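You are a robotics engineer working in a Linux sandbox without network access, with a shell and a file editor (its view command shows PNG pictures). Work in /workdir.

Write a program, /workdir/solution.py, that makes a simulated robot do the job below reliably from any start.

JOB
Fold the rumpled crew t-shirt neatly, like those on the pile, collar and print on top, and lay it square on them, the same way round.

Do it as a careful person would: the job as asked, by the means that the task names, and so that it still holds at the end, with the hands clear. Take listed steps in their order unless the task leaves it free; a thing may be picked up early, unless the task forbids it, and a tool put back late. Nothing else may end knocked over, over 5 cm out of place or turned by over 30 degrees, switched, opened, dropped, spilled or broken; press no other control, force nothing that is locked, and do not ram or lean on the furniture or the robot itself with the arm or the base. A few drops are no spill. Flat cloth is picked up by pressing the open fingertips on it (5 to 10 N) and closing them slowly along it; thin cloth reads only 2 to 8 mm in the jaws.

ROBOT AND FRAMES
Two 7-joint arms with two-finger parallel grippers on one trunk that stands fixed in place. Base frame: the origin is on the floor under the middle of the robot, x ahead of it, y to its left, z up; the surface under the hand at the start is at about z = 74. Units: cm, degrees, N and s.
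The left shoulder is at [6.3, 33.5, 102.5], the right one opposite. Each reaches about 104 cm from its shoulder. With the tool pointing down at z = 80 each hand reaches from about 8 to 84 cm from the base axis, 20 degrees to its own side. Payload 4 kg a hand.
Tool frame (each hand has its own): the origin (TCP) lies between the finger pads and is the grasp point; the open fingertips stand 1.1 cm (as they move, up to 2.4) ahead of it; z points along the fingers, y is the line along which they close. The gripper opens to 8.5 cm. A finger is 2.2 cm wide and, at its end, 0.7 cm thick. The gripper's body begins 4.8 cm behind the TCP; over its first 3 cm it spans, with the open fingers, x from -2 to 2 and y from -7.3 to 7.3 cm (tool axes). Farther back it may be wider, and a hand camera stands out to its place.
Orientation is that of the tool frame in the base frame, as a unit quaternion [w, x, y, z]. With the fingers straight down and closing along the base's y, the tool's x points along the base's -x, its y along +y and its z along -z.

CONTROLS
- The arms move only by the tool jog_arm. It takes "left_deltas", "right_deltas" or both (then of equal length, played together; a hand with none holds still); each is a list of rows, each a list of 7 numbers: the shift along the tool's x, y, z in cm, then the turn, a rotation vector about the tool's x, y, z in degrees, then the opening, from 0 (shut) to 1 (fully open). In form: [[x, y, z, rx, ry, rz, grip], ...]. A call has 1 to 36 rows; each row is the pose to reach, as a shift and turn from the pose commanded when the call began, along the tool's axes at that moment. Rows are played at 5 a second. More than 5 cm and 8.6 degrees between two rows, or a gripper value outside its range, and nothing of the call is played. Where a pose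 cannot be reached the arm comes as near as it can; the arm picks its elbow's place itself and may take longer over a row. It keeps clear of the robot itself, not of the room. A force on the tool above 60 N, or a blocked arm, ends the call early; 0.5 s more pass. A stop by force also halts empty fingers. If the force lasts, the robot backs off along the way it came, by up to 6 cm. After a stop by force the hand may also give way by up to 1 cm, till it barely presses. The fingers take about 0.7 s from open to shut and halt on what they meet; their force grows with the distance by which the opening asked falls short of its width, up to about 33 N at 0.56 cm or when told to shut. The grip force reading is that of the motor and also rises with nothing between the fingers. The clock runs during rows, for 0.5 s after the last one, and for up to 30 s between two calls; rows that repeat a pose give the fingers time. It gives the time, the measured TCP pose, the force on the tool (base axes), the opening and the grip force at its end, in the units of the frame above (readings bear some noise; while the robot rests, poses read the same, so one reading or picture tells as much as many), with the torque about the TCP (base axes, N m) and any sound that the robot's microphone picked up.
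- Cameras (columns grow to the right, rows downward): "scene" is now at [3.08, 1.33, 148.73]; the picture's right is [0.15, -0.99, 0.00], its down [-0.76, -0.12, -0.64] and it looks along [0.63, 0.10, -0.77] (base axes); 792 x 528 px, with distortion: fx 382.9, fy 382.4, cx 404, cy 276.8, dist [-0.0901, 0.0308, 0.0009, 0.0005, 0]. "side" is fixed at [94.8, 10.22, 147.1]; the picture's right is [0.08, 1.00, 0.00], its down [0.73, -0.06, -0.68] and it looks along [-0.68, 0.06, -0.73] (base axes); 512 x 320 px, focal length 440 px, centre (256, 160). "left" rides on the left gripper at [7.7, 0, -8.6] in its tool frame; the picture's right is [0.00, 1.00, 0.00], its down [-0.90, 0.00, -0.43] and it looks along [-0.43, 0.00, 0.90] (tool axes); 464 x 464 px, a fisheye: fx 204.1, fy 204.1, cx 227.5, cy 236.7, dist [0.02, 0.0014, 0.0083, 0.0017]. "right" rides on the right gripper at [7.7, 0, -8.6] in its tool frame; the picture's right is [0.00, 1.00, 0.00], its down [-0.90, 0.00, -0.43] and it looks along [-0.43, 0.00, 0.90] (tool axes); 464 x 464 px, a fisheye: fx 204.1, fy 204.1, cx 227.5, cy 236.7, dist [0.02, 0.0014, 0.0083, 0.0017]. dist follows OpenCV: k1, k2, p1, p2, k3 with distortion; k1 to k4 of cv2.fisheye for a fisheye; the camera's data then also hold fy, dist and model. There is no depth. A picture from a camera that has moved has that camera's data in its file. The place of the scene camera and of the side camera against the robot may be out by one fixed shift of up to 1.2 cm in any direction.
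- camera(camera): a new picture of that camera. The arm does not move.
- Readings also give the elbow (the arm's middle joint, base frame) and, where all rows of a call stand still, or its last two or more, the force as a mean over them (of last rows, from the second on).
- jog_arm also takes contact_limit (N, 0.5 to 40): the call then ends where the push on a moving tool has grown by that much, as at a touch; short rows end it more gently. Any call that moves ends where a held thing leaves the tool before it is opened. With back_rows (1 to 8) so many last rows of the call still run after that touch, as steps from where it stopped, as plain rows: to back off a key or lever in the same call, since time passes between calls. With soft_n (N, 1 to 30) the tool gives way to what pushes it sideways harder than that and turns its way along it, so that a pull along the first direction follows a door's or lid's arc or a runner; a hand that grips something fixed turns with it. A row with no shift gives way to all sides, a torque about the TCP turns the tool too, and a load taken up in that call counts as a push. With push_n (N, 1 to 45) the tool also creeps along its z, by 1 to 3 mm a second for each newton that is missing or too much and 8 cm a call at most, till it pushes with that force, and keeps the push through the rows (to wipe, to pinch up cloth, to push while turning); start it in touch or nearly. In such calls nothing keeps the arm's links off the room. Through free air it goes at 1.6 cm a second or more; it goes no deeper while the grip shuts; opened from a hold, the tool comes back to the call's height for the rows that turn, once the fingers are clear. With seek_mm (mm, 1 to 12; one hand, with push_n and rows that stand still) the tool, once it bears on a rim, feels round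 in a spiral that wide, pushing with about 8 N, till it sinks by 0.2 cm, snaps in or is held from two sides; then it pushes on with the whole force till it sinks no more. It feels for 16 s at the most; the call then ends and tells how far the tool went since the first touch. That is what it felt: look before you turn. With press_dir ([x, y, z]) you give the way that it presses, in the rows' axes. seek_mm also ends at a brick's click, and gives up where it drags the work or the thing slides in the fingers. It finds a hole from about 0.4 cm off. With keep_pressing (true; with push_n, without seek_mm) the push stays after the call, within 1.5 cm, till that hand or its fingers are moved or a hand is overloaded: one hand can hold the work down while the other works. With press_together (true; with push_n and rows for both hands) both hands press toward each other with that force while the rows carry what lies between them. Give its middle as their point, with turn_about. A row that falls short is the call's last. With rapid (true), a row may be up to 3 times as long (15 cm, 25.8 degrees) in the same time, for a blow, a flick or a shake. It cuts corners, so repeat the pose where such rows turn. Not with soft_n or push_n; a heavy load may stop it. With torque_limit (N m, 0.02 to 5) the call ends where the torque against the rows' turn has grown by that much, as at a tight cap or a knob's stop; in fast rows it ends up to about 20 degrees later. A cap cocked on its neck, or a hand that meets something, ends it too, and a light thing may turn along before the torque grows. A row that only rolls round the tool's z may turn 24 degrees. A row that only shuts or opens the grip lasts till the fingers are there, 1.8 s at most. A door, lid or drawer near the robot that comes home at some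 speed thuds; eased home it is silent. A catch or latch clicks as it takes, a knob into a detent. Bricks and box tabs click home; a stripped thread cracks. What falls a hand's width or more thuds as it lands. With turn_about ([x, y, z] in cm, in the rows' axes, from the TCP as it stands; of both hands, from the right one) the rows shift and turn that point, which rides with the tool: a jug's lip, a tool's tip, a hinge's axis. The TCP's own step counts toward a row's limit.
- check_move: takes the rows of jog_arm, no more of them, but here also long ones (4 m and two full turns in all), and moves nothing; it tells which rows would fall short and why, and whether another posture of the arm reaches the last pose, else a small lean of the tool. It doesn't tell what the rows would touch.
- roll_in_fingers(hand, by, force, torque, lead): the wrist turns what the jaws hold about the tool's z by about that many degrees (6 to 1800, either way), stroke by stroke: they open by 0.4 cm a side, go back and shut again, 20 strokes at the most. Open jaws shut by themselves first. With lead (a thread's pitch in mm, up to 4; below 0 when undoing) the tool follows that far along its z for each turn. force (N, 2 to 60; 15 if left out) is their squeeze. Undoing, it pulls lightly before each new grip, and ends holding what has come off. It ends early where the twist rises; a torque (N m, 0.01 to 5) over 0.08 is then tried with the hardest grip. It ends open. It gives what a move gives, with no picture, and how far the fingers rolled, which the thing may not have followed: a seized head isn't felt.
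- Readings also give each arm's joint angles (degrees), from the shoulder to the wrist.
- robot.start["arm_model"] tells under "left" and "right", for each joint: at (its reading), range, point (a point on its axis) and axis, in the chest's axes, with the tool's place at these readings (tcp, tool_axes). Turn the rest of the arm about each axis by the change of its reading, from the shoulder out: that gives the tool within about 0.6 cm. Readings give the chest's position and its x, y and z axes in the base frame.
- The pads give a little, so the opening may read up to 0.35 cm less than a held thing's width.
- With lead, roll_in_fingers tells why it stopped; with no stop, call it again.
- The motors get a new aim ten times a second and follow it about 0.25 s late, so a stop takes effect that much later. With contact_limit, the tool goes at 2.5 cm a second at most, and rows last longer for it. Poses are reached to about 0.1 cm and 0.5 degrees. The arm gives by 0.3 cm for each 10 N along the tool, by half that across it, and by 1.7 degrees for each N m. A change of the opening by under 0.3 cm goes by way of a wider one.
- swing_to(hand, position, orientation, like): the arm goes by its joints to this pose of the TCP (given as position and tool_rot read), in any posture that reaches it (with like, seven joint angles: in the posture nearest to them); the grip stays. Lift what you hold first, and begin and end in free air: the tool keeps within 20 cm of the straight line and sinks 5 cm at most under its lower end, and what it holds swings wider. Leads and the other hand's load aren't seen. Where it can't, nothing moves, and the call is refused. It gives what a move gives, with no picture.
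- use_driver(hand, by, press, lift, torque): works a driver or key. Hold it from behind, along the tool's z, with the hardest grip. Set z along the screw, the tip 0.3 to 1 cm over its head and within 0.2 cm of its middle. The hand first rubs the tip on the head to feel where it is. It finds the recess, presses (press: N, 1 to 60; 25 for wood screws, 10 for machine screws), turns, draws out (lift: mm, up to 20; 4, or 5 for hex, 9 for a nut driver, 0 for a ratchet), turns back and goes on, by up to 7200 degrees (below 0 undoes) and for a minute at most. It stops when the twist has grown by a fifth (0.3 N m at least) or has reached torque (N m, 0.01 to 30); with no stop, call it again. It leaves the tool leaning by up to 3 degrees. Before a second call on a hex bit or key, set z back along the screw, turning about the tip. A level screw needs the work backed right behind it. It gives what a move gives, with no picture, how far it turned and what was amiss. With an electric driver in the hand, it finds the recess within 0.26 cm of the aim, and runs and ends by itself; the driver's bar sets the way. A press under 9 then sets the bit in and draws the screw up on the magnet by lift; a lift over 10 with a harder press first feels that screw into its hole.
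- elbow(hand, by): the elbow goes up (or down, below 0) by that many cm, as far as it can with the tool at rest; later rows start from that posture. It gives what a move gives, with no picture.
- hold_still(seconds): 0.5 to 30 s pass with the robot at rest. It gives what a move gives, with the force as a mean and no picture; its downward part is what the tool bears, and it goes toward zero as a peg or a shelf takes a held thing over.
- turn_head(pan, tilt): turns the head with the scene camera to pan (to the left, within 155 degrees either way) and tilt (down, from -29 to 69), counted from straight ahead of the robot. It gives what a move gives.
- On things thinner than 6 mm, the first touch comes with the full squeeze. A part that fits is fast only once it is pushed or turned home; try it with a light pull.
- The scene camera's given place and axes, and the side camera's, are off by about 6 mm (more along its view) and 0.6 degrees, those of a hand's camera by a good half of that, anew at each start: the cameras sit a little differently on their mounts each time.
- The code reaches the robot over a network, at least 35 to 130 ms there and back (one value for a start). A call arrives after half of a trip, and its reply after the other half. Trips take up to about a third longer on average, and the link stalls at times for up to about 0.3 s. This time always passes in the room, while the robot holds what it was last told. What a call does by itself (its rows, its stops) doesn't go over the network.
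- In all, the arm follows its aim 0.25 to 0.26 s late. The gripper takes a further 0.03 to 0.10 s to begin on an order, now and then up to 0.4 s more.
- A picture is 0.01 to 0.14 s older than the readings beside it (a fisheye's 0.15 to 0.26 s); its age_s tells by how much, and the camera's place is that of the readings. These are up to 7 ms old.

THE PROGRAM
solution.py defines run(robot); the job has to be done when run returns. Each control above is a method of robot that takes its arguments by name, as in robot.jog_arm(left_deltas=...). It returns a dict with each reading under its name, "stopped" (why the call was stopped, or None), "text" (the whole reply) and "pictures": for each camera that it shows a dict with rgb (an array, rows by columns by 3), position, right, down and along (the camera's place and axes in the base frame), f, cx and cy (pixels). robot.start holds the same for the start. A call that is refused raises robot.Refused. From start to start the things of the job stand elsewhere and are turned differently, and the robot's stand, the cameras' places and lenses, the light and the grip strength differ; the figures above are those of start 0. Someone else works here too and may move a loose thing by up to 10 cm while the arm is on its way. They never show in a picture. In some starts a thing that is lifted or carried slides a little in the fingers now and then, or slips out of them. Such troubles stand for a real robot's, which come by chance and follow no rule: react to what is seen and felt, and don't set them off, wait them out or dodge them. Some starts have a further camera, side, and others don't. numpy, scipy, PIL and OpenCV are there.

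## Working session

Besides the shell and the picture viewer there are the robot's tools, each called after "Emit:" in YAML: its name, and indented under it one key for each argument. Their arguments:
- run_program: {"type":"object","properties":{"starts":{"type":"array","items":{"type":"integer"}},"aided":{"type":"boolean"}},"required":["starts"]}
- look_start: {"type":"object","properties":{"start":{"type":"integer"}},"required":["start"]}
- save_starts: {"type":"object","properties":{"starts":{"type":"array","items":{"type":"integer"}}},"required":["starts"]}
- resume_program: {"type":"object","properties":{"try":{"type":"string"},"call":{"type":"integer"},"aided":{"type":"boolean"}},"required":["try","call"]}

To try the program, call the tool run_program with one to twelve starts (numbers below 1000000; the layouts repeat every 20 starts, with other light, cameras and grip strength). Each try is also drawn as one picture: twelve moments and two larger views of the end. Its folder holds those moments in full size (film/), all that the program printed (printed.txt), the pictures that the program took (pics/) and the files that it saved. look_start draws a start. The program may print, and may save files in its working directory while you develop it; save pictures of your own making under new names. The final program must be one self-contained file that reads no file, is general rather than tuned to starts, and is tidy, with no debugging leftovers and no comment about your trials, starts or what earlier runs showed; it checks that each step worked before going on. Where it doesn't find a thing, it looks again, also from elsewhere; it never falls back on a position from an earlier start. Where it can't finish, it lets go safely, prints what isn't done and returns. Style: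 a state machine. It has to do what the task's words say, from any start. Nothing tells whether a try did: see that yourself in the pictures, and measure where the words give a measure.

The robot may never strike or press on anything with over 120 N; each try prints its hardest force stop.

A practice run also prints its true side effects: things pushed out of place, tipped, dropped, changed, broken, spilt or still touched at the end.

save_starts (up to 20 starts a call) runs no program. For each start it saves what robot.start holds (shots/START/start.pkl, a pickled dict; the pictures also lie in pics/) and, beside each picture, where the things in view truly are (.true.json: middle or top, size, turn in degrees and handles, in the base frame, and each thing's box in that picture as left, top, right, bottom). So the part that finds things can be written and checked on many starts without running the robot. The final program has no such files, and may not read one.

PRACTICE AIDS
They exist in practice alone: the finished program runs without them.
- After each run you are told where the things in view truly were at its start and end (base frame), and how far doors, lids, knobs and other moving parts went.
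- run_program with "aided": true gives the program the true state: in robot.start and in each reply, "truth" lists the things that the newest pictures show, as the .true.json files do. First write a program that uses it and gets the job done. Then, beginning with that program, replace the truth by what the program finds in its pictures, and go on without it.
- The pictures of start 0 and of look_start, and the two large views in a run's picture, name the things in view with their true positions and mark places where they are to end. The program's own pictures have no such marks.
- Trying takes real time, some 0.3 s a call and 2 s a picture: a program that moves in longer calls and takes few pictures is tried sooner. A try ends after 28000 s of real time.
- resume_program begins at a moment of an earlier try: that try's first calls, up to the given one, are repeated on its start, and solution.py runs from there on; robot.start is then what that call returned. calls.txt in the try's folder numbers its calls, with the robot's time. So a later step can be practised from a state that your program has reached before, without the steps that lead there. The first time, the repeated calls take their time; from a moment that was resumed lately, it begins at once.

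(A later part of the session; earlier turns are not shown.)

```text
 -0.7] gap 0.36 q[-40, 14, -40, 56, 12, 93, 5] | r [52.0, -15.9, 126.0] F[0.0, 1.0, -0.3] gap 0.31 q[-5, 17, -42, 53, 16, 94, -30] 
      own [[53.1, 44.2, 124.9], [51.6, 23.0, 85.0], [51.3, -15.7, 124.3], [56.5, 27.0, 75.6]] neck [53.7, -6.6, 91.4] open 0.17 top 126.0
#22 jog_a t=46.3 real=525 _run_code | l [51.9, 45.0, 125.9] F[0.1, 0.0, -0.3] gap 0.36 q[-41, 14, -39, 56, 12, 93, 6] | r [51.9, -21.1, 126.1] F[-0.1, 0.4, -0.3] gap 0.31 q[-12, 14, -41, 55, 13, 93, -23] 
      own [[53.0, 45.3, 124.7], [52.3, 19.9, 87.2], [51.2, -21.0, 124.4], [56.5, 24.4, 76.8]] neck [54.2, -9.6, 92.3] open 0.17 top 125.7
#23 jog_a t=47.1 real=540 _run_code | l [52.1, 45.0, 125.9] F[-0.4, -0.8, -0.5] gap 0.36 q[-40, 15, -39, 55, 13, 93, 6] | r [51.9, -24.9, 126.0] F[-0.6, 0.9, -1.1] gap 0.31 q[-20, 13, -43, 58, 12, 92, -18] 
      own [[53.2, 45.1, 124.7], [52.4, 17.6, 88.9], [51.2, -24.9, 124.3], [55.7, 22.2, 77.6]] neck [54.7, -11.9, 92.8] open 0.17 top 125.7
#24 jog_a t=48.0 real=554 _run_code | l [52.0, 44.9, 126.1] F[1.1, -1.5, -0.1] gap 0.36 q[-40, 14, -39, 56, 12, 93, 6] | r [52.0, -29.0, 126.0] F[0.0, 1.6, -0.9] gap 0.31 q[-24, 12, -42, 58, 11, 92, -12] 
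      own [[53.2, 45.1, 124.8], [53.0, 15.0, 91.3], [51.3, -28.9, 124.3], [54.8, 20.3, 79.4]] neck [54.9, -14.2, 93.5] open 0.13 top 125.9
#25 jog_a t=48.8 real=568 _run_code | l [51.9, 45.0, 126.0] F[-0.2, -2.9, -0.6] gap 0.41 q[-40, 14, -39, 56, 12, 93, 6] | r [52.0, -32.8, 126.0] F[-0.3, 4.1, 0.3] gap 0.31 q[-28, 12, -40, 59, 10, 92, -7] 
      own [[53.0, 45.1, 124.8], [52.8, 12.6, 94.3], [51.3, -32.9, 124.3], [54.9, 18.3, 81.4]] neck [54.9, -16.0, 94.8] open 0.13 top 125.8
span 78 3.5
#26 cam scene t=0.0 look<_run_code
#27 jog_a t=52.8 real=640 _run_code | l [88.0, 46.9, 77.4] F[0.4, -2.9, 1.2] gap 0.35 q[-20, 73, -30, 42, 30, 40, 0] | r [87.9, -29.9, 77.3] F[-0.8, 1.8, 0.7] gap 0.31 q[-5, 71, -26, 43, 36, 43, -19] 
      own [[89.4, 47.0, 76.4], [61.4, 14.8, 75.6], [87.4, -30.0, 75.5], [55.4, 20.7, 74.1]] neck [63.7, -13.9, 74.3] open 0.57 top 77.6
#28 jog_a t=57.6 real=669 _run_code | l [45.8, 42.1, 123.8] F[0.1, -0.1, 0.4] gap 4.95 q[-45, 4, -36, 69, 3, 90, 9] | r [49.9, -37.1, 119.8] F[-0.2, -0.7, -0.1] gap 5.0 q[-34, 13, -40, 67, 10, 91, -3] 
      own [[91.6, 48.5, 75.5], [61.6, 14.8, 75.6], [89.0, -30.1, 76.4], [55.4, 20.7, 74.1]] neck [63.8, -13.9, 74.2] open 0.6 top 77.4
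#29 cam scene t=0.0 look<_run_code
collar [51.88835028  9.41444932] 3.8786536255915665 0.6474469503309523 orange 0.0 area 2033.3125

start 4: the program crashed; ended at 180 s after 88 calls; force stops 0; side effects: crew tee is still touched; picture: runs/005_start4/film.png
truly, at the start (base frame, cm): blue crew t-shirt middle [59.3, 10.2, 78.4], its own corners (two of the hem, then the upper outer ends) [[68.7, 11.1, 74.4], [58.3, 8.4, 74.2], [67.4, 22.8, 75.2], [66.2, 4.3, 74.1]], the middle of its top edge [48.4, 13.4, 74.5], 12% lying open; folded crew t-shirt middle [55.9, -33.7, 77.7], turned -100.0 degrees; folded crew t-shirt middle [56.3, -33.4, 75.7], turned -103.0 degrees; shirt board middle [55.8, -33.5, 74.4], turned -102.0 degrees
truly, at the end (base frame, cm): blue crew t-shirt middle [54.8, -32.7, 80.1], its own corners (two of the hem, then the upper outer ends) [[66.5, -37.9, 79.0], [66.2, -26.7, 78.8], [51.0, -14.7, 74.1], [44.1, -54.2, 74.1]], the middle of its top edge [60.9, -35.5, 85.0], 33% lying open; folded crew t-shirt middle [55.9, -33.7, 77.7], turned -100.0 degrees; folded crew t-shirt middle [56.3, -33.4, 75.7], turned -103.0 degrees; shirt board middle [55.8, -33.5, 74.4], turned -102.0 degrees; yellow drying cloth middle [54.4, -69.8, 76.3], its own corners [[66.2, -61.3, 74.1], [64.2, -72.3, 74.1], [44.8, -68.4, 77.1], [53.5, -62.9, 74.9]], 23% lying open; red dish cloth middle [39.0, -71.1, 76.2], its own corners [[35.1, -67.6, 74.3], [36.3, -78.3, 74.7], [46.5, -69.2, 76.4], [40.9, -58.7, 74.3]], 26% lying open
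run_code | l [66.1, 29.9, 141.7] F[-1.2, 0.1, -1.1] gap 0.36 q[-9, 13, -20, 44, 8, 69, -96] | r [66.2, 8.4, 141.7] F[-0.3, 0.3, -1.2] gap 0.18 q[45, 22, 22, 45, -17, 47, -116] 
      own [[71.5, 15.0, 76.2], [72.4, 28.7, 78.5], [62.0, 33.0, 118.6], [65.7, 6.7, 117.6]] neck [65.1, 19.8, 137.0] open 0.1 top 142.2
#83 cam scene t=0.0 look<_run_code
#84 jog_a t=171.7 real=1510 _run_code | l [66.4, -24.9, 142.7] F[0.0, 0.1, -0.9] gap 0.36 q[35, 32, -18, 45, 26, 17, -138] | r [62.4, -46.0, 142.5] F[0.4, -0.7, 0.1] gap 0.18 q[10, 10, 35, 47, -13, 72, -82] 
      own [[66.3, -38.0, 79.1], [65.2, -28.1, 80.7], [65.7, -21.6, 119.5], [59.6, -47.0, 119.2]] neck [64.5, -35.9, 138.6] open 0.1 top 143.8
#85 cam scene t=0.0 look<_run_code
#86 jog_a t=175.8 real=1588 _run_code | l [39.1, -19.6, 112.2] F[0.1, 0.3, -0.7] gap 0.3 q[48, 37, -25, 44, 16, 87, -144] | r [35.2, -40.6, 111.9] F[-0.9, 0.2, -0.5] gap 0.18 q[19, -3, 31, 96, 2, 86, -88] 
      own [[66.5, -37.9, 79.1], [66.2, -26.7, 78.9], [35.2, -14.5, 87.9], [29.4, -42.1, 88.2]] neck [35.0, -29.9, 106.0] open 0.34 top 111.1
#87 cam scene t=0.0 look<_run_code
#88 jog_a t=179.7 real=1669 _run_code | l [66.1, -24.8, 87.0] F[-0.5, -0.9, -1.3] gap 0.3 q[29, 85, -41, 1, 0, 78, -106] | r [63.4, -46.3, 85.8] F[-0.3, -0.1, -1.0] gap 0.18 q[1, 49, 29, 70, -24, 66, -71] 
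      own [[66.5, -37.9, 79.0], [66.2, -26.7, 78.8], [51.0, -14.7, 74.1], [44.1, -54.2, 74.1]] neck [60.9, -35.5, 85.0] open 0.33 top 88.1
Traceback (most recent call last):
  File "solution.py", line 444, in run
    Exp(Logged(robot),V).work()
    ~~~~~~~~~~~~~~~~~~~~~~~~~^^
  File "solution.py", line 439, in work
    a.move({**onpile(14,106),'step':3},{**onpile(-10,86),'step':3},{**onpile(-14.5,82.5),'step':2})
    ~~~~~~^^^^^^^^^^^^^^^^^^^^^^^^^^^^^^^^^^^^^^^^^^^^^^^^^^^^^^^^^^^^^^^^^^^^^^^^^^^^^^^^^^^^^^^^^
  File "solution.py", line 243, in move
    stopped = self.take(self.robot.jog_arm(**rows, **options))["stopped"]
                        ~~~~~~~~~~~~~~~~~~^^^^^^^^^^^^^^^^^^^
  File "solution.py", line 303, in call
    if name!='camera' and t!=s.T: print('      own',t['own_corners'],'neck',t['neck'],'open',t['lies_open'],'top',t['top_z'])
                                                                            ~^^^^^^^^
KeyError: 'neck'

start 5: the program crashed; ended at 153 s after 75 calls; force stops 0; side effects: crew tee is still touched; picture: runs/005_start5/film.png
truly, at the start (base frame, cm): blue crew t-shirt middle [57.7, 14.7, 78.4], its own corners (two of the hem, then the upper outer ends) [[48.3, 13.9, 74.4], [58.7, 16.6, 74.2], [49.6, 2.2, 75.2], [50.8, 20.7, 74.1]], the middle of its top edge [68.6, 11.6, 74.5], 12% lying open
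truly, at the end (base frame, cm): blue crew t-shirt middle [43.8, -41.0, 87.3], its own corners (two of the hem, then the upper outer ends) [[67.7, -24.9, 77.2], [64.7, -54.8, 74.5], [31.4, -49.5, 85.1], [38.8, -25.6, 85.9]], the middle of its top edge [31.7, -39.2, 108.7], 35% lying open; folded crew t-shirt middle [51.4, -38.0, 77.7], turned -89.0 degrees; folded crew t-shirt middle [52.0, -37.5, 75.7], turned -91.0 degrees; red dish cloth middle [39.0, -71.2, 76.2], its own corners [[35.1, -67.6, 74.3], [36.3, -78.3, 74.7], [46.4, -69.2, 76.4], [40.9, -58.7, 74.3]], 26% lying open; shirt board middle [51.3, -37.7, 74.4], turned -90.0 degrees
1.7, 74.1]] neck [30.6, 20.2, 74.2] open 0.63 top 79.2
#70 jog_a t=138.0 real=1513 press_and_shut<pinch | l [31.5, 31.1, 76.6] F[1.2, -1.4, 5.1] gap 0.16 q[-5, 31, -12, 141, 42, 9, -49] | r [33.2, 9.1, 76.6] F[0.4, 1.1, 7.9] gap 0.35 q[39, 49, -28, 94, 31, 42, -80] 
      own [[94.4, 34.2, 75.1], [86.0, 10.0, 75.3], [45.8, 7.1, 74.1], [50.4, 31.6, 74.1]] neck [31.1, 19.4, 74.3] open 0.62 top 79.2
#71 jog_a t=143.1 real=1604 _run_code | l [66.1, 29.4, 141.7] F[0.6, -0.6, -0.4] gap 0.16 q[-17, 15, -36, 43, 18, 71, -11] | r [66.2, 8.1, 141.4] F[0.2, -0.4, -0.6] gap 0.34 q[17, 24, -34, 45, 26, 47, -46] 
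      own [[72.7, 27.1, 75.7], [68.7, 2.6, 79.4], [69.9, 10.5, 116.3], [75.4, 25.7, 118.3]] neck [67.4, 18.6, 138.8] open 0.08 top 142.1
#72 cam scene t=0.0 look<_run_code
#73 jog_a t=148.4 real=1687 _run_code | l [60.2, -27.0, 142.9] F[0.2, -0.6, -1.4] gap 0.16 q[34, 31, -31, 45, 36, 27, -68] | r [60.7, -48.4, 142.8] F[0.1, -0.6, -0.4] gap 0.34 q[-37, 11, -32, 44, 12, 74, 11] 
      own [[67.5, -24.8, 77.6], [65.1, -52.5, 79.9], [63.0, -46.2, 117.2], [67.3, -25.5, 118.7]] neck [61.3, -39.0, 141.0] open 0.08 top 143.6
#74 cam scene t=0.0 look<_run_code
#75 jog_a t=153.0 real=1756 _run_code | l [32.3, -27.7, 111.9] F[-0.8, -0.6, -0.9] gap 0.16 q[52, 39, -36, 45, 26, 80, -79] | r [32.7, -49.0, 112.4] F[0.1, 0.0, -0.1] gap 0.34 q[-53, 0, -22, 92, 0, 87, 32] 
      own [[67.7, -24.9, 77.2], [64.7, -54.8, 74.5], [31.4, -49.5, 85.1], [38.8, -25.7, 85.9]] neck [31.7, -39.2, 108.6] open 0.35 top 110.9
Traceback (most recent call last):
  File "solution.py", line 444, in run
    Exp(Logged(robot),V).work()
    ~~~~~~~~~~~~~~~~~~~~~~~~~^^
  File "solution.py", line 438, in work
    a.move({**onpile(-9,138),'step':2},{**onpile(19,112),'step':3}); s.look()
    ~~~~~~^^^^^^^^^^^^^^^^^^^^^^^^^^^^^^^^^^^^^^^^^^^^^^^^^^^^^^^^^
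  File "solution.py", line 243, in move
    stopped = self.take(self.robot.jog_arm(**rows, **options))["stopped"]
                        ~~~~~~~~~~~~~~~~~~^^^^^^^^^^^^^^^^^^^
  File "solution.py", line 303, in call
    if name!='camera' and t!=s.T: print('      own',t['own_corners'],'neck',t['neck'],'open',t['lies_open'],'top',t['top_z'])
                                                                            ~^^^^^^^^
KeyError: 'neck'

start 6: the program crashed; ended at 39 s after 15 calls; force stops 0; side effects: crew tee is still touched; picture: runs/005_start6/film.png
truly, at the start (base frame, cm): blue crew t-shirt middle [59.3, 10.2, 78.4], its own corners (two of the hem, then the upper outer ends) [[68.7, 11.0, 74.4], [58.3, 8.4, 74.2], [67.4, 22.8, 75.2], [66.2, 4.3, 74.1]], the middle of its top edge [48.4, 13.4, 74.5], 12% lying open; folded crew t-shirt middle [55.5, -32.3, 77.7], turned -87.0 degrees; folded crew t-shirt middle [55.9, -31.6, 75.7], turned -90.0 degrees; shirt board middle [55.4, -32.0, 74.4], turned -89.0 degrees
truly, at the end (base frame, cm): blue crew t-shirt middle [55.8, -11.4, 89.4], its own corners (two of the hem, then the upper outer ends) [[57.0, 8.3, 74.2], [47.0, 6.5, 74.7], [58.1, -19.4, 89.7], [56.0, -7.8, 81.4]], the middle of its top edge [56.2, -16.5, 117.9], 14% lying open
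nch | l [46.0, 42.0, 124.0] F[-0.8, 0.0, 0.1] gap 8.52 q[-43, 4, -33, 68, 3, 91, 10] | r [49.6, 16.3, 77.4] F[0.2, 0.8, 1.4] gap 3.98 q[33, 69, -45, 51, 44, 72, 3] 
      own [[68.7, 11.0, 74.4], [58.3, 8.3, 74.1], [67.1, 23.2, 75.2], [66.3, 4.3, 74.1]] neck [48.2, 13.3, 74.3] open 0.12 top 86.5
#11 jog_a t=31.4 real=233 press_and_shut<pinch | l [46.0, 42.0, 124.0] F[-0.1, -0.7, 0.2] gap 8.52 q[-43, 4, -33, 68, 3, 91, 10] | r [49.7, 16.4, 76.8] F[1.4, 0.3, 6.3] gap 0.39 q[33, 70, -45, 51, 44, 71, 3] 
      own [[68.7, 11.0, 74.4], [58.3, 8.3, 74.1], [66.5, 23.3, 75.3], [66.3, 4.3, 74.1]] neck [47.7, 14.6, 74.3] open 0.12 top 86.5
#12 jog_a t=35.8 real=356 _run_code | l [46.0, 42.0, 124.0] F[1.1, 0.2, 0.2] gap 3.97 q[-43, 4, -33, 69, 3, 90, 10] | r [54.1, 13.9, 152.4] F[1.7, 0.9, -1.1] gap 0.35 q[16, 18, -51, 45, 34, 45, -39] 
      own [[54.2, 10.0, 82.5], [49.4, 16.9, 85.8], [58.8, 9.6, 123.0], [59.5, 19.7, 111.7]] neck [56.2, 17.0, 149.2] open 0.07 top 153.8
#13 cam scene t=0.0 look<_run_code
hang length 74.75
#14 jog_a t=39.1 real=416 _run_code | l [46.0, 42.0, 124.0] F[0.0, 0.6, 1.2] gap 3.97 q[-43, 4, -33, 69, 3, 90, 10] | r [56.0, -17.9, 121.7] F[-0.4, -1.2, -1.7] gap 0.35 q[-4, 26, -44, 48, 22, 97, -29] 
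      own [[57.0, 8.3, 74.2], [47.0, 6.5, 74.7], [57.6, -18.6, 89.7], [55.9, -7.7, 81.4]] neck [56.2, -16.5, 117.9] open 0.14 top 120.4
#15 cam scene t=0.0 look<_run_code
Traceback (most recent call last):
  File "solution.py", line 444, in run
    Exp(Logged(robot),V).work()
    ~~~~~~~~~~~~~~~~~~~~~~~~~^^
  File "solution.py", line 380, in work
    m=s.shirt(s.look())[0]; d=np.array([0,SIDE[o]*1.]); ring=outline(m); ring=ring[ring[:,0]<78]; p=ring[np.argmax(ring@d)]
                                                                                                         ~~~~~~~~~^^^^^^^^
ValueError: attempt to get argmax of an empty sequence

start 7: the program crashed; ended at 172 s after 77 calls; force stops 0; side effects: crew tee is still touched; picture: runs/005_start7/film.png
truly, at the start (base frame, cm): blue crew t-shirt middle [57.7, 14.7, 78.4], its own corners (two of the hem, then the upper outer ends) [[48.3, 13.9, 74.4], [58.7, 16.6, 74.2], [49.6, 2.2, 75.2], [50.8, 20.7, 74.1]], the middle of its top edge [68.6, 11.6, 74.5], 12% lying open; folded crew t-shirt middle [54.4, -31.7, 77.7], turned -94.0 degrees; folded crew t-shirt middle [54.9, -31.9, 75.7], turned -97.0 degrees
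truly, at the end (base frame, cm): blue crew t-shirt middle [58.8, -20.9, 80.6], its own corners (two of the hem, then the upper outer ends) [[77.1, -28.9, 74.2], [61.1, -16.3, 74.9], [51.9, -22.8, 79.3], [54.7, -12.4, 76.6]], the middle of its top edge [63.5, -26.4, 82.3], 17% lying open; folded crew t-shirt middle [54.4, -31.7, 77.7], turned -94.0 degrees; folded crew t-shirt middle [54.9, -31.9, 75.7], turned -97.0 degrees; shirt board middle [54.3, -31.4, 74.4], turned -96.0 degrees; yellow drying cloth middle [54.4, -69.9, 76.3], its own corners [[66.2, -61.3, 74.1], [64.2, -72.3, 74.1], [44.8, -68.4, 77.1], [53.5, -62.9, 74.9]], 23% lying open; red dish cloth middle [39.0, -71.2, 76.2], its own corners [[35.1, -67.6, 74.3], [36.3, -78.3, 74.7], [46.4, -69.2, 76.4], [40.9, -58.7, 74.3]], 26% lying open
code | l [66.2, 29.6, 141.8] F[-0.3, 0.1, -1.4] gap 0.34 q[-17, 15, -36, 43, 18, 70, -10] | r [66.1, 8.4, 141.6] F[-0.2, -0.1, 0.5] gap 0.01 q[16, 25, -39, 43, 30, 49, -47] 
      own [[76.8, 24.1, 79.7], [60.3, 23.4, 74.3], [67.2, 34.2, 95.8], [73.9, 37.0, 121.7]] neck [66.2, 25.5, 132.5] open 0.09 top 143.1
#72 cam scene t=0.0 look<_run_code
#73 jog_a t=163.4 real=1711 _run_code | l [64.1, -21.7, 142.9] F[0.0, -1.2, -2.2] gap 0.34 q[29, 30, -31, 44, 33, 31, -55] | r [62.5, -42.8, 143.1] F[-0.8, 0.5, 1.0] gap 0.01 q[-33, 12, -38, 43, 16, 74, -1] 
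      own [[71.3, -26.0, 80.9], [60.3, -16.1, 74.9], [63.2, -17.8, 97.4], [72.0, -15.9, 122.9]] neck [63.6, -26.2, 134.1] open 0.08 top 144.6
#74 cam scene t=0.0 look<_run_code
#75 jog_a t=167.5 real=1762 _run_code | l [35.6, -19.6, 112.5] F[-1.0, 0.2, -0.9] gap 0.34 q[47, 38, -35, 44, 23, 92, -67] | r [34.3, -40.9, 111.8] F[1.0, -0.4, 0.1] gap 0.01 q[-47, -2, -29, 95, -1, 86, 13] 
      own [[75.7, -28.1, 74.5], [60.7, -16.2, 74.9], [50.9, -22.5, 79.7], [43.9, -12.1, 89.6]] neck [32.9, -22.3, 100.6] open 0.19 top 111.7
#76 cam scene t=0.0 look<_run_code
#77 jog_a t=172.4 real=1817 _run_code | l [69.2, -21.8, 83.0] F[-2.8, 1.1, 6.9] gap 0.34 q[46, 70, -13, 36, 47, 53, -66] | r [67.6, -43.7, 82.6] F[-0.5, 0.0, -0.3] gap 0.01 q[-21, 57, -26, 60, 24, 67, -8] 
      own [[77.1, -28.9, 74.2], [61.1, -16.3, 74.9], [51.9, -22.8, 79.3], [54.7, -12.4, 76.7]] neck [63.5, -26.4, 82.3] open 0.17 top 86.2
Traceback (most recent call last):
  File "solution.py", line 444, in run
    Exp(Logged(robot),V).work()
    ~~~~~~~~~~~~~~~~~~~~~~~~~^^
  File "solution.py", line 439, in work
    a.move({**onpile(14,106),'step':3},{**onpile(-10,86),'step':3},{**onpile(-14.5,82.5),'step':2})
    ~~~~~~^^^^^^^^^^^^^^^^^^^^^^^^^^^^^^^^^^^^^^^^^^^^^^^^^^^^^^^^^^^^^^^^^^^^^^^^^^^^^^^^^^^^^^^^^
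  File "solution.py", line 243, in move
    stopped = self.take(self.robot.jog_arm(**rows, **options))["stopped"]
                        ~~~~~~~~~~~~~~~~~~^^^^^^^^^^^^^^^^^^^
  File "solution.py", line 303, in call
    if name!='camera' and t!=s.T: print('      own',t['own_corners'],'neck',t['neck'],'open',t['lies_open'],'top',t['top_z'])
                                                                            ~^^^^^^^^
KeyError: 'neck'

start 8: the program crashed; ended at 166 s after 75 calls; force stops 0; side effects: crew tee is still touched; picture: runs/005_start8/film.png
truly, at the start (base frame, cm): blue crew t-shirt middle [57.7, 14.8, 78.4], its own corners (two of the hem, then the upper outer ends) [[48.3, 13.9, 74.4], [58.7, 16.6, 74.2], [49.6, 2.2, 75.2], [50.8, 20.7, 74.1]], the middle of its top edge [68.6, 11.6, 74.5], 12% lying open
truly, at the end (base frame, cm): blue crew t-shirt middle [47.2, -38.2, 90.1], its own corners (two of the hem, then the upper outer ends) [[71.7, -30.0, 79.6], [68.9, -44.6, 79.5], [42.2, -39.0, 95.5], [43.1, -34.8, 94.6]], the middle of its top edge [33.1, -39.9, 104.8], 31% lying open; folded crew t-shirt middle [54.9, -37.9, 77.7], turned -85.0 degrees; folded crew t-shirt middle [55.2, -37.0, 75.7], turned -87.0 degrees; red dish cloth middle [39.0, -71.1, 76.2], its own corners [[35.1, -67.6, 74.3], [36.3, -78.3, 74.7], [46.5, -69.2, 76.4], [40.9, -58.7, 74.3]], 26% lying open; shirt board middle [54.7, -37.7, 74.4], turned -86.0 degrees; yellow drying cloth middle [54.4, -69.8, 76.3], its own corners [[66.2, -61.3, 74.1], [64.2, -72.3, 74.1], [44.8, -68.4, 77.1], [53.5, -62.9, 74.9]], 23% lying open
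9.6, 77.4]] neck [28.9, 17.6, 73.8] open 0.46 top 77.9
#70 jog_a t=152.5 real=1487 press_and_shut<pinch | l [29.3, 29.1, 76.7] F[0.2, -0.3, 4.7] gap 0.4 q[3, 30, -7, 145, 41, 6, -49] | r [28.7, 8.4, 76.7] F[-0.6, 0.7, 8.0] gap 0.48 q[41, 47, -30, 100, 35, 41, -93] 
      own [[87.9, 22.4, 74.8], [79.8, 13.1, 75.2], [31.4, 18.9, 77.0], [41.8, 19.6, 77.4]] neck [28.1, 16.9, 72.2] open 0.46 top 78.1
#71 jog_a t=157.0 real=1581 _run_code | l [66.2, 30.0, 141.7] F[0.3, -1.2, -0.3] gap 0.4 q[-19, 15, -37, 44, 18, 70, -10] | r [66.3, 8.4, 141.4] F[-0.4, -0.6, -1.0] gap 0.43 q[16, 25, -39, 44, 31, 49, -48] 
      own [[77.4, 27.5, 82.1], [73.7, 12.9, 84.3], [75.5, 20.9, 130.9], [76.2, 23.0, 128.7]] neck [66.5, 19.4, 135.0] open 0.09 top 143.6
#72 cam scene t=0.0 look<_run_code
#73 jog_a t=162.2 real=1668 _run_code | l [63.5, -25.8, 142.6] F[-0.8, -1.1, -1.3] gap 0.33 q[32, 32, -29, 45, 36, 23, -71] | r [65.5, -47.1, 142.9] F[0.0, 1.5, 0.4] gap 0.43 q[-36, 16, -40, 42, 20, 69, 10] 
      own [[70.2, -30.6, 82.8], [69.9, -43.3, 85.6], [74.1, -37.8, 130.2], [72.0, -33.5, 129.8]] neck [64.7, -37.8, 137.4] open 0.07 top 144.8
#74 cam scene t=0.0 look<_run_code
#75 jog_a t=166.3 real=1738 _run_code | l [35.0, -27.9, 112.3] F[0.3, -1.0, 0.3] gap 0.33 q[51, 39, -33, 45, 24, 78, -80] | r [37.5, -49.3, 111.8] F[-0.4, -0.5, -0.8] gap 0.43 q[-62, 7, -40, 86, 5, 86, 26] 
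      own [[71.7, -30.0, 79.5], [68.9, -44.6, 79.5], [42.4, -39.0, 95.6], [42.9, -34.7, 94.5]] neck [33.0, -39.9, 104.8] open 0.31 top 111.4
Traceback (most recent call last):
  File "solution.py", line 444, in run
    Exp(Logged(robot),V).work()
    ~~~~~~~~~~~~~~~~~~~~~~~~~^^
  File "solution.py", line 438, in work
    a.move({**onpile(-9,138),'step':2},{**onpile(19,112),'step':3}); s.look()
    ~~~~~~^^^^^^^^^^^^^^^^^^^^^^^^^^^^^^^^^^^^^^^^^^^^^^^^^^^^^^^^^
  File "solution.py", line 243, in move
    stopped = self.take(self.robot.jog_arm(**rows, **options))["stopped"]
                        ~~~~~~~~~~~~~~~~~~^^^^^^^^^^^^^^^^^^^
  File "solution.py", line 303, in call
    if name!='camera' and t!=s.T: print('      own',t['own_corners'],'neck',t['neck'],'open',t['lies_open'],'top',t['top_z'])
                                                                            ~^^^^^^^^
KeyError: 'neck'

start 9: the program crashed; ended at 174 s after 86 calls; force stops 0; side effects: none; picture: runs/005_start9/film.png
truly, at the start (base frame, cm): blue crew t-shirt middle [59.3, 10.2, 78.4], its own corners (two of the hem, then the upper outer ends) [[68.7, 11.0, 74.4], [58.3, 8.4, 74.2], [67.4, 22.8, 75.2], [66.2, 4.3, 74.1]], the middle of its top edge [48.4, 13.4, 74.5], 12% lying open; folded crew t-shirt middle [53.7, -34.4, 77.7], turned -92.0 degrees; folded crew t-shirt middle [54.2, -34.3, 75.7], turned -94.0 degrees
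truly, at the end (base frame, cm): blue crew t-shirt middle [69.8, 7.7, 75.3], its own corners (two of the hem, then the upper outer ends) [[86.3, -0.2, 74.9], [87.9, 6.4, 74.1], [79.8, 15.5, 74.1], [48.1, 5.8, 74.3]], the middle of its top edge [51.5, 3.2, 74.2], 39% lying open; folded crew t-shirt middle [53.7, -34.4, 77.7], turned -92.0 degrees; folded crew t-shirt middle [54.2, -34.3, 75.7], turned -94.0 degrees; shirt board middle [53.5, -34.1, 74.4], turned -93.0 degrees; red dish cloth middle [39.0, -71.2, 76.2], its own corners [[35.1, -67.6, 74.3], [36.3, -78.3, 74.7], [46.4, -69.2, 76.4], [40.9, -58.7, 74.3]], 26% lying open
 7, 90, 0] 
#75 cam scene t=0.0 look<_run_code
#76 cam left t=0.0 look<_run_code
#77 jog_a t=155.4 real=1270 hover | l [40.6, 28.0, 92.2] F[-0.1, -0.6, -0.1] gap 4.0 q[-24, 19, -42, 113, 17, 52, -5] | r [32.5, 7.4, 92.1] F[1.0, -0.6, -1.2] gap 3.98 q[35, 35, -34, 88, 21, 63, -95] 
#78 cam left t=0.0 look<shift
no edge
#79 cam right t=0.0 look<shift
shift [-1.01520146 -0.17013369] rms 0.22360576649481992 133
#80 jog_a t=157.3 real=1274 pinch | l [40.3, 28.0, 77.5] F[-0.2, 0.1, 0.1] gap 4.0 q[-11, 36, -26, 124, 35, 26, -22] | r [31.7, 7.1, 77.3] F[-0.9, -0.1, 0.5] gap 3.98 q[40, 46, -26, 99, 29, 41, -103] 
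#81 jog_a t=159.7 real=1277 press_and_shut<pinch | l [40.3, 27.9, 76.4] F[1.1, 1.0, 1.0] gap 0.02 q[-9, 38, -24, 124, 37, 24, -23] | r [31.6, 7.1, 76.4] F[-0.8, -1.0, 5.5] gap 0.0 q[40, 47, -25, 99, 30, 39, -103] 
#82 jog_a t=164.1 real=1282 _run_code | l [66.0, 29.6, 141.9] F[-0.2, -0.1, -0.1] gap 0.02 q[-18, 14, -36, 44, 17, 70, -10] | r [66.1, 8.4, 142.0] F[1.0, 0.0, -0.4] gap 0.0 q[16, 25, -39, 43, 31, 50, -47] 
#83 cam scene t=0.0 look<_run_code
#84 jog_a t=169.2 real=1289 _run_code | l [62.5, -23.6, 143.1] F[-0.8, 1.5, -0.4] gap 0.02 q[31, 30, -32, 44, 35, 30, -62] | r [62.4, -44.9, 142.4] F[-0.1, 0.4, 0.6] gap 0.0 q[-37, 12, -38, 46, 15, 71, 4] 
#85 cam scene t=0.0 look<_run_code
#86 jog_a t=173.9 real=1296 _run_code | l [34.3, -23.5, 112.1] F[0.7, 0.7, -0.8] gap 0.02 q[50, 38, -34, 44, 23, 86, -73] | r [34.3, -45.1, 112.0] F[-0.6, -0.2, -0.8] gap 0.0 q[-55, 0, -32, 92, 0, 87, 22] 
Traceback (most recent call last):
  File "solution.py", line 444, in run
    Exp(Logged(robot),V).work()
    ~~~~~~~~~~~~~~~~~~~~~~~~~^^
  File "solution.py", line 438, in work
    a.move({**onpile(-9,138),'step':2},{**onpile(19,112),'step':3}); s.look()
    ~~~~~~^^^^^^^^^^^^^^^^^^^^^^^^^^^^^^^^^^^^^^^^^^^^^^^^^^^^^^^^^
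  File "solution.py", line 243, in move
    stopped = self.take(self.robot.jog_arm(**rows, **options))["stopped"]
                        ~~~~~~~~~~~~~~~~~~^^^^^^^^^^^^^^^^^^^
  File "solution.py", line 303, in call
    if name!='camera' and t!=s.T: print('      own',t['own_corners'],'neck',t['neck'],'open',t['lies_open'],'top',t['top_z'])
                                                                            ~^^^^^^^^
KeyError: 'neck'

start 10: the program ran to its end; ended at 58 s after 27 calls; force stops 0; side effects: none; picture: runs/005_start10/film.png
truly, at the start (base frame, cm): blue crew t-shirt middle [59.3, 10.2, 78.4], its own corners (two of the hem, then the upper outer ends) [[68.7, 11.0, 74.4], [58.3, 8.4, 74.2], [67.4, 22.8, 75.2], [66.2, 4.3, 74.1]], the middle of its top edge [48.4, 13.4, 74.5], 12% lying open; folded crew t-shirt middle [53.2, -38.9, 77.7], turned -95.0 degrees; folded crew t-shirt middle [53.7, -39.1, 75.7], turned -98.0 degrees
truly, at the end (base frame, cm): blue crew t-shirt middle [78.2, 5.5, 74.8], its own corners (two of the hem, then the upper outer ends) [[90.1, 47.5, 75.0], [49.3, 29.2, 74.3], [64.9, -23.9, 74.9], [72.3, -0.6, 74.1]], the middle of its top edge [87.2, -17.6, 78.6], 61% lying open; folded crew t-shirt middle [53.2, -38.9, 77.7], turned -95.0 degrees; folded crew t-shirt middle [53.7, -39.1, 75.7], turned -98.0 degrees
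 0.25 q[8, 51, -31, 92, 34, 46, -45] | r [56.4, -17.4, 122.8] F[-0.5, 0.3, 0.0] gap 0.42 q[-3, 26, -43, 47, 21, 97, -29] 
      own [[50.8, 9.6, 75.3], [53.1, 7.4, 74.2], [58.7, -22.8, 91.6], [59.7, -16.4, 90.6]] neck [54.6, -15.2, 119.5] open 0.13 top 122.6
#20 jog_a t=45.5 real=506 _run_code | l [52.0, 41.0, 125.6] F[0.0, -0.3, 0.4] gap 0.25 q[-36, 13, -38, 58, 11, 92, 2] | r [51.8, -13.1, 126.0] F[-0.2, 0.7, -0.5] gap 0.42 q[-2, 20, -47, 50, 19, 96, -34] 
      own [[52.3, 41.1, 124.2], [50.5, 32.0, 80.9], [57.0, -16.1, 94.7], [55.3, -3.4, 95.6]] neck [50.3, -10.8, 123.2] open 0.22 top 125.9
#21 jog_a t=46.3 real=519 _run_code | l [52.0, 44.0, 125.8] F[-1.0, -0.5, -1.4] gap 0.25 q[-40, 14, -40, 57, 12, 92, 5] | r [51.9, -16.2, 125.9] F[0.9, 0.2, -0.7] gap 0.42 q[-8, 17, -47, 53, 17, 94, -31] 
      own [[52.3, 44.1, 124.4], [48.3, 31.3, 82.1], [57.5, -19.5, 94.7], [55.4, -3.1, 97.0]] neck [50.4, -13.9, 123.2] open 0.21 top 125.8
#22 jog_a t=47.3 real=535 _run_code | l [52.0, 45.0, 126.2] F[-0.3, -0.5, -0.5] gap 0.25 q[-40, 14, -39, 55, 12, 93, 6] | r [51.9, -20.8, 126.2] F[0.2, 1.7, -0.9] gap 0.42 q[-14, 15, -46, 55, 15, 94, -24] 
      own [[52.2, 45.1, 124.8], [46.8, 28.9, 84.1], [55.5, -24.1, 94.6], [54.5, -2.8, 100.6]] neck [50.4, -18.6, 123.7] open 0.18 top 126.1
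#23 jog_a t=48.3 real=551 _run_code | l [52.1, 44.8, 126.0] F[-0.1, -4.8, 0.2] gap 0.25 q[-40, 14, -39, 56, 12, 93, 6] | r [52.1, -24.8, 125.9] F[0.9, 4.6, -0.9] gap 0.45 q[-20, 14, -45, 57, 13, 93, -19] 
      own [[52.4, 45.0, 124.6], [47.2, 26.7, 85.9], [56.1, -25.0, 94.2], [55.5, -3.7, 104.0]] neck [50.8, -22.7, 123.7] open 0.19 top 125.8
span 70 4.699999999999999
#24 cam scene t=0.0 look<_run_code
#25 jog_a t=52.5 real=626 _run_code | l [87.9, 47.6, 77.4] F[-0.5, -2.5, 0.0] gap 0.25 q[-20, 72, -28, 43, 30, 39, 0] | r [88.3, -20.7, 78.0] F[-0.8, 2.8, 4.0] gap 0.42 q[1, 72, -28, 42, 44, 43, -30] 
      own [[88.5, 47.7, 76.1], [49.3, 29.2, 74.3], [64.7, -23.8, 74.9], [72.2, -0.7, 74.1]] neck [87.4, -19.1, 75.9] open 0.6 top 79.2
#26 jog_a t=57.9 real=670 _run_code | l [45.9, 42.0, 124.3] F[0.7, -0.4, -0.1] gap 4.97 q[-43, 4, -34, 68, 3, 91, 9] | r [49.8, -37.0, 119.4] F[0.1, 0.0, -0.1] gap 5.05 q[-38, 14, -46, 68, 12, 91, -4] 
      own [[90.1, 47.5, 75.0], [49.3, 29.2, 74.3], [64.9, -23.9, 74.9], [72.3, -0.6, 74.1]] neck [87.2, -17.6, 78.6] open 0.61 top 79.6
#27 cam scene t=0.0 look<_run_code
collar [ 79.4843218 -24.4756077] 98.5788267236776 0.5045262313814306 orange 24.0 area 2230.0

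start 11: the program crashed; ended at 164 s after 75 calls; force stops 0; side effects: crew tee is still touched; picture: runs/005_start11/film.png
truly, at the start (base frame, cm): blue crew t-shirt middle [57.7, 14.7, 78.4], its own corners (two of the hem, then the upper outer ends) [[48.3, 13.9, 74.4], [58.7, 16.6, 74.2], [49.6, 2.2, 75.2], [50.8, 20.7, 74.1]], the middle of its top edge [68.6, 11.6, 74.5], 12% lying open
truly, at the end (base frame, cm): blue crew t-shirt middle [45.4, -38.4, 86.8], its own corners (two of the hem, then the upper outer ends) [[63.1, -23.7, 79.5], [73.5, -43.9, 77.8], [31.2, -46.1, 88.2], [31.5, -23.3, 83.4]], the middle of its top edge [33.0, -37.6, 108.7], 35% lying open; folded crew t-shirt middle [53.2, -38.1, 77.7], turned -87.0 degrees; folded crew t-shirt middle [53.6, -37.4, 75.7], turned -89.0 degrees; red dish cloth middle [39.0, -71.2, 76.2], its own corners [[35.1, -67.6, 74.3], [36.3, -78.3, 74.7], [46.4, -69.2, 76.4], [40.9, -58.7, 74.3]], 26% lying open; shirt board middle [53.0, -37.9, 74.4], turned -88.0 degrees
.5, 35.1, 74.1]] neck [30.3, 19.8, 74.2] open 0.52 top 79.0
#70 jog_a t=149.5 real=1423 press_and_shut<pinch | l [31.3, 29.8, 76.7] F[-1.5, 0.4, 6.7] gap 0.23 q[-3, 31, -13, 141, 40, 10, -142] | r [33.1, 8.1, 76.7] F[-0.6, -0.4, 7.1] gap 0.2 q[55, 45, -1, 96, 2, 38, -145] 
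      own [[88.2, 34.2, 74.5], [83.4, 16.7, 75.9], [45.5, 8.8, 75.6], [45.7, 35.0, 74.1]] neck [31.0, 19.9, 74.7] open 0.51 top 79.0
#71 jog_a t=154.2 real=1500 _run_code | l [65.9, 29.6, 141.7] F[-0.6, -0.1, -0.5] gap 0.23 q[-20, 14, -39, 45, 18, 69, -101] | r [66.1, 8.5, 141.6] F[-0.4, -0.5, -0.9] gap 0.2 q[34, 21, 0, 45, 0, 45, -124] 
      own [[71.8, 28.6, 74.8], [73.7, 15.4, 76.6], [61.1, 9.1, 117.0], [64.3, 36.0, 115.6]] neck [66.0, 20.4, 139.0] open 0.11 top 142.0
#72 cam scene t=0.0 look<_run_code
#73 jog_a t=159.5 real=1584 _run_code | l [61.7, -26.1, 143.1] F[0.1, 0.3, 0.3] gap 0.23 q[33, 31, -31, 43, 36, 28, -159] | r [62.9, -47.7, 142.9] F[-0.1, 0.3, 0.0] gap 0.2 q[-6, 10, 12, 45, -5, 70, -69] 
      own [[63.2, -23.8, 79.1], [72.9, -43.9, 78.0], [61.7, -43.5, 119.3], [58.5, -25.6, 117.4]] neck [62.8, -36.1, 141.8] open 0.1 top 144.2
#74 cam scene t=0.0 look<_run_code
#75 jog_a t=164.2 real=1655 _run_code | l [33.6, -27.9, 111.7] F[0.7, 0.0, -0.4] gap 0.23 q[52, 39, -34, 45, 26, 79, -170] | r [34.8, -49.4, 112.1] F[0.3, -0.8, 0.2] gap 0.2 q[-14, 1, 16, 90, 0, 87, -55] 
      own [[63.1, -23.7, 79.5], [73.5, -43.9, 77.8], [31.1, -46.2, 88.2], [31.7, -23.1, 83.5]] neck [33.0, -37.6, 108.7] open 0.35 top 111.1
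Traceback (most recent call last):
  File "solution.py", line 444, in run
    Exp(Logged(robot),V).work()
    ~~~~~~~~~~~~~~~~~~~~~~~~~^^
  File "solution.py", line 438, in work
    a.move({**onpile(-9,138),'step':2},{**onpile(19,112),'step':3}); s.look()
    ~~~~~~^^^^^^^^^^^^^^^^^^^^^^^^^^^^^^^^^^^^^^^^^^^^^^^^^^^^^^^^^
  File "solution.py", line 243, in move
    stopped = self.take(self.robot.jog_arm(**rows, **options))["stopped"]
                        ~~~~~~~~~~~~~~~~~~^^^^^^^^^^^^^^^^^^^
  File "solution.py", line 303, in call
    if name!='camera' and t!=s.T: print('      own',t['own_corners'],'neck',t['neck'],'open',t['lies_open'],'top',t['top_z'])
                                                                            ~^^^^^^^^
KeyError: 'neck'
```

```bash
cd /workdir; cat dev/sheet.py dev/cam.py; ls runs/005_start1 runs/005_start1/pics | head -80; for i in 0 1 2 3 4 5 6 7 8 9 10 11; do echo "== $i"; grep -E "^(\{|heap|hang|span|collar|flat|fold|shift|tip|no edge|pile)" runs/005_start$i/printed.txt | cut -c1-150 | head -9; done
```

```text
import sys,glob
from PIL import Image, ImageDraw
def sheet(files,cols,w,out='/tmp/a.png'):
    ims=[Image.open(f).convert('RGB') if isinstance(f,str) else Image.fromarray(f) for f in files]
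    h=max(int(i.height*min(w/i.width,1.5)) for i in ims) if False else int(w*ims[0].height/ims[0].width)
    S=Image.new('RGB',(cols*w,h*((len(ims)+cols-1)//cols)))
    for k,(i,f) in enumerate(zip(ims,files)):
        sc=min(w/i.width,h/i.height); i=i.resize((int(i.width*sc),int(i.height*sc)),Image.LANCZOS)
        if isinstance(f,str): ImageDraw.Draw(i).text((2,2),'/'.join(f.split('/')[-3::2]),fill=(255,255,0))
        S.paste(i,((k%cols)*w,(k//cols)*h))
    S.save(out)
if __name__=='__main__': sheet(sys.argv[3:],int(sys.argv[1]),int(sys.argv[2]))
import numpy as np, cv2, json, pickle
from PIL import Image
def load(path):
    p=json.load(open(path+'.json')); p={k:(np.array(v) if isinstance(v,list) else v) for k,v in p.items()}
    p['rgb']=np.array(Image.open(path+'.png').convert('RGB')); return p
def project(p,P):
    P=np.asarray(P,float); d=P-p['position']
    x=d@p['right']; y=d@p['down']; z=d@p['along']
    f=p['f']; fy=p.get('fy',f); m=p.get('model')
    if m=='fisheye':
        r=np.hypot(x,y)+1e-9; th=np.arctan2(r,z); k=p['dist']; t2=th*th
        td=th*(1+t2*(k[0]+t2*(k[1]+t2*(k[2]+t2*k[3]))))
        u=x/r*td; v=y/r*td; ok=td*f<226
    else:
        ok=z>1; z=np.maximum(z,1); u=x/z; v=y/z
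        if m=='radial':
            k=p['dist']; r2=u*u+v*v; g=1+r2*(k[0]+r2*(k[1]+r2*k[4])); ok&=r2<3
            u,v=u*g+2*k[2]*u*v+k[3]*(r2+2*u*u), v*g+k[2]*(r2+2*v*v)+2*k[3]*u*v
    return np.stack([u*f+p['cx'],v*fy+p['cy']],-1),ok
def top(p,z=74.,x0=20,x1=125,y0=-85,y1=70,s=6):
    X=x1-(np.arange(int((x1-x0)*s))+.5)/s; Y=y1-(np.arange(int((y1-y0)*s))+.5)/s
    P=np.stack(np.broadcast_arrays(X[:,None],Y[None,:],z),-1)
    uv,ok=project(p,P); uv[~ok]=-10
    return cv2.remap(p['rgb'],uv[...,0].astype('f4'),uv[...,1].astype('f4'),cv2.INTER_CUBIC)
def grid(im,x0=20,x1=125,y0=-85,y1=70,s=6,step=10):
    im=im.copy()
    for x in range(-200,200,step):
        r=int((x1-x)*s)
        if 0<=r<im.shape[0]:
            im[r,::4]=(255,255,0); cv2.putText(im,str(x),(2,r-2),0,.4,(255,255,0),1)
        c=int((y1-x)*s)
        if 0<=c<im.shape[1]:
            im[::4,c]=(255,255,0); cv2.putText(im,str(x),(c+2,12),0,.4,(255,255,0),1)
    return im
runs/005_start1:
calls.txt
film
film.png
pics
printed.txt
solution.py

runs/005_start1/pics:
000_left.json
000_left.png
000_right.json
000_right.png
000_scene.json
000_scene.png
000_side.json
000_side.png
006_right.json
006_right.png
007_scene.json
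007_scene.png
008_left.json
008_left.png
009_right.json
009_right.png
011_right.json
011_right.png
017_scene.json
017_scene.png
019_scene.json
019_scene.png
021_left.json
021_left.png
026_scene.json
026_scene.png
030_scene.json
030_scene.png
032_scene.json
032_scene.png
034_right.json
034_right.png
045_scene.json
045_scene.png
049_scene.json
049_scene.png
051_left.json
051_left.png
052_right.json
052_right.png
058_scene.json
058_scene.png
062_scene.json
062_scene.png
063_left.json
063_left.png
065_left.json
065_left.png
072_left.json
072_left.png
078_scene.json
078_scene.png
080_right.json
080_right.png
086_right.json
086_right.png
093_scene.json
093_scene.png
094_left.json
094_left.png
096_left.json
096_left.png
097_right.json
097_right.png
102_scene.json
102_scene.png
104_scene.json
104_scene.png
106_scene.json
106_scene.png
== 0
{'n': 0, 'U': 14, 'close': 'across', 'style': 'A', 'fold': 1, 'gap': 3.5, 'd': 1.2, 'slack': 0}
pile 54.27391052246094 -33.63549041748047 34.641204833984375 27.15395736694336 190.0079803466797
heap [57.83276686 13.28660665] [51.5   0.75]
tip [51.5   0.75] -> [51.64419095  0.4297341 ]
hang length 75.5
tip [53.25 19.25] -> [52.4047347 18.7516643]
span 78 2.5999999999999996
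collar [52.76171059 10.27605379] -0.3177809777835275 0.653973813031502 orange 0.0 area 2030.3125
== 1
{'n': 1, 'U': 17, 'close': 'across', 'style': 'B', 'fold': 1, 'gap': 3.5, 'd': 1.2, 'slack': 0}
pile 55.49483108520508 -33.553009033203125 34.61383056640625 26.993436813354492 175.8295669555664
heap [60.00071225 12.94474969] [65.75 25.  ]
tip [65.75 25.  ] -> [66.03509534 24.74480687]
hang length 92.75
tip [64.75 26.  ] -> [65.41109257 25.30294681]
span 54 0.25
hang length 84.25
tip [47.    7.75] -> [48.15588252  6.95061328]
== 2
{'n': 2, 'U': 20, 'close': 'across', 'style': 'C', 'fold': 1, 'gap': 3.5, 'd': 1.2, 'slack': 0}
pile 53.53025436401367 -37.286285400390625 34.70799255371094 27.080801010131836 178.90878295898438
heap [60.4661581  11.89504403] [65.5  24.25]
tip [65.5  24.25] -> [65.60303719 23.85616028]
hang length 91.5
tip [66.75 24.75] -> [65.43875665 24.51409834]
span 54 -0.24999999999999997
hang length 87.75
tip [56.  1.] -> [55.390034    0.49098318]
== 3
{'n': 3, 'U': 20, 'close': 'across', 'style': 'B', 'fold': 1, 'gap': 3.5, 'd': 1.2, 'slack': 0}
pile 55.767913818359375 -33.34769058227539 34.87710952758789 27.326248168945312 173.2901611328125
heap [57.40566309 12.78957455] [50.75  0.75]
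tip [50.75  0.75] -> [50.3624494  0.5760401]
hang length 81.0
tip [52.   15.75] -> [51.99944867 15.74985914]
span 78 3.5
collar [51.88835028  9.41444932] 3.8786536255915665 0.6474469503309523 orange 0.0 area 2033.3125
== 4
{'n': 4, 'U': 23, 'close': 'across', 'style': 'A', 'fold': 1, 'gap': 3.5, 'd': 1.2, 'slack': 0}
pile 55.7502555847168 -33.66537857055664 34.26728439331055 26.975189208984375 169.04593658447266
heap [60.37837838 12.04956674] [65.5  24.25]
tip [65.5  24.25] -> [66.09837355 24.45870376]
hang length 92.0
tip [66.25 24.75] -> [65.28834863 24.58499991]
span 54 0.04999999999999999
hang length 83.25
tip [53.    4.25] -> [52.02007372  4.2769161 ]
== 5
{'n': 5, 'U': 14, 'close': 'along', 'style': 'B', 'fold': 1, 'gap': 3.5, 'd': 1.8, 'slack': 1.5}
pile 51.36937713623047 -38.040061950683594 34.0185432434082 26.6876277923584 181.1811889410019
heap [58.25044204 12.91679764] [52.  1.]
tip [52.  1.] -> [51.17569276  0.42010137]
hang length 78.0
tip [55.75 13.25] -> [53.54435799 12.44010163]
span 78 4.85
collar [ 63.94155902 -11.55619979] 40.05241847940357 0.11539079881459043 orange 0.0 area 1990.125
shift [-0.84777502 -0.98873168] rms 0.2674047025703387 191
== 6
{'n': 6, 'U': 17, 'close': 'along', 'style': 'C', 'fold': 1, 'gap': 3.5, 'd': 1.8, 'slack': 1.5}
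pile 55.27367401123047 -31.893253326416016 34.79723358154297 27.420818328857422 182.9737310409546
heap [60.93120767 12.63222348] [48.75 16.5 ]
tip [48.75 16.5 ] -> [48.24914101 16.70994262]
hang length 74.75
== 7
{'n': 7, 'U': 20, 'close': 'along', 'style': 'A', 'fold': 1, 'gap': 3.5, 'd': 1.8, 'slack': 1.5}
pile 54.036285400390625 -31.644245147705078 34.09172058105469 26.669435501098633 175.68397521972656
heap [58.03449341 13.65099876] [51.25  2.25]
tip [51.25  2.25] -> [51.00272565  0.49837802]
hang length 82.5
tip [53.25 15.5 ] -> [51.52689152 13.25982794]
span 78 4.1
collar [64.76200756 -9.98864587] 41.500479298702786 0.2244555614967996 orange 0.0 area 2087.625
shift [-0.34256379 -0.15763383] rms 0.16684016965334206 173
== 8
{'n': 8, 'U': 23, 'close': 'along', 'style': 'B', 'fold': 1, 'gap': 3.5, 'd': 1.8, 'slack': 1.5}
pile 55.35106658935547 -37.21748733520508 34.718868255615234 27.196693420410156 185.09211492538452
heap [58.16606197 13.44484213] [52.5   1.25]
tip [52.5   1.25] -> [51.91168411  0.77334788]
hang length 81.5
tip [51.25 14.5 ] -> [50.32593039 14.04945575]
span 78 3.5
collar [ 62.50592273 -12.17144173] 37.6527438118469 0.22661108237341204 orange 0.0 area 1987.0
shift [0.18177817 0.89354163] rms 0.139340390024879 150
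== 9
{'n': 9, 'U': 20, 'close': 'along', 'style': 'B', 'fold': 1, 'gap': 3.5, 'd': 1.8, 'slack': 1.5}
pile 53.362464904785156 -34.29018783569336 34.13780975341797 26.845224380493164 179.3839340209961
heap [60.847278   12.20002231] [66.25 23.75]
tip [66.25 23.75] -> [65.94274098 24.29289947]
hang length 90.25
tip [66.75 25.25] -> [65.704136  24.0848476]
span 54 -0.75
hang length 90.0
tip [53.5   1.75] -> [52.20190317  1.74772856]
== 10
{'n': 10, 'U': 26, 'close': 'across', 'style': 'B', 'fold': 0, 'gap': 3.5, 'd': 1.2, 'slack': 0}
pile 53.830448150634766 -38.94554901123047 34.87605285644531 27.338647842407227 174.2894058227539
heap [61.18361042 12.20708829] [49.5  17.75]
tip [49.5  17.75] -> [49.41718295 18.1023961 ]
hang length 77.5
tip [51.25  9.25] -> [51.01096777 10.9693023 ]
span 70 4.699999999999999
collar [ 79.4843218 -24.4756077] 98.5788267236776 0.5045262313814306 orange 24.0 area 2230.0
== 11
{'n': 11, 'U': 17, 'close': 'across', 'style': 'A', 'fold': 1, 'gap': 3.5, 'd': 1.2, 'slack': 0}
pile 53.167198181152344 -37.36997604370117 34.42808151245117 27.101261138916016 183.43363046646118
heap [57.6965595  13.73040045] [51.25  1.75]
tip [51.25  1.75] -> [51.2049372   0.77424794]
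hang length 80.25
tip [51.25 16.  ] -> [49.42373386 14.97578044]
span 78 2.8
collar [ 62.67044317 -13.78757848] 42.65309405382753 0.266948947106132 orange 0.0 area 2133.875
shift [-0.05459659 -0.91433903] rms 0.1963440840456098 177
```

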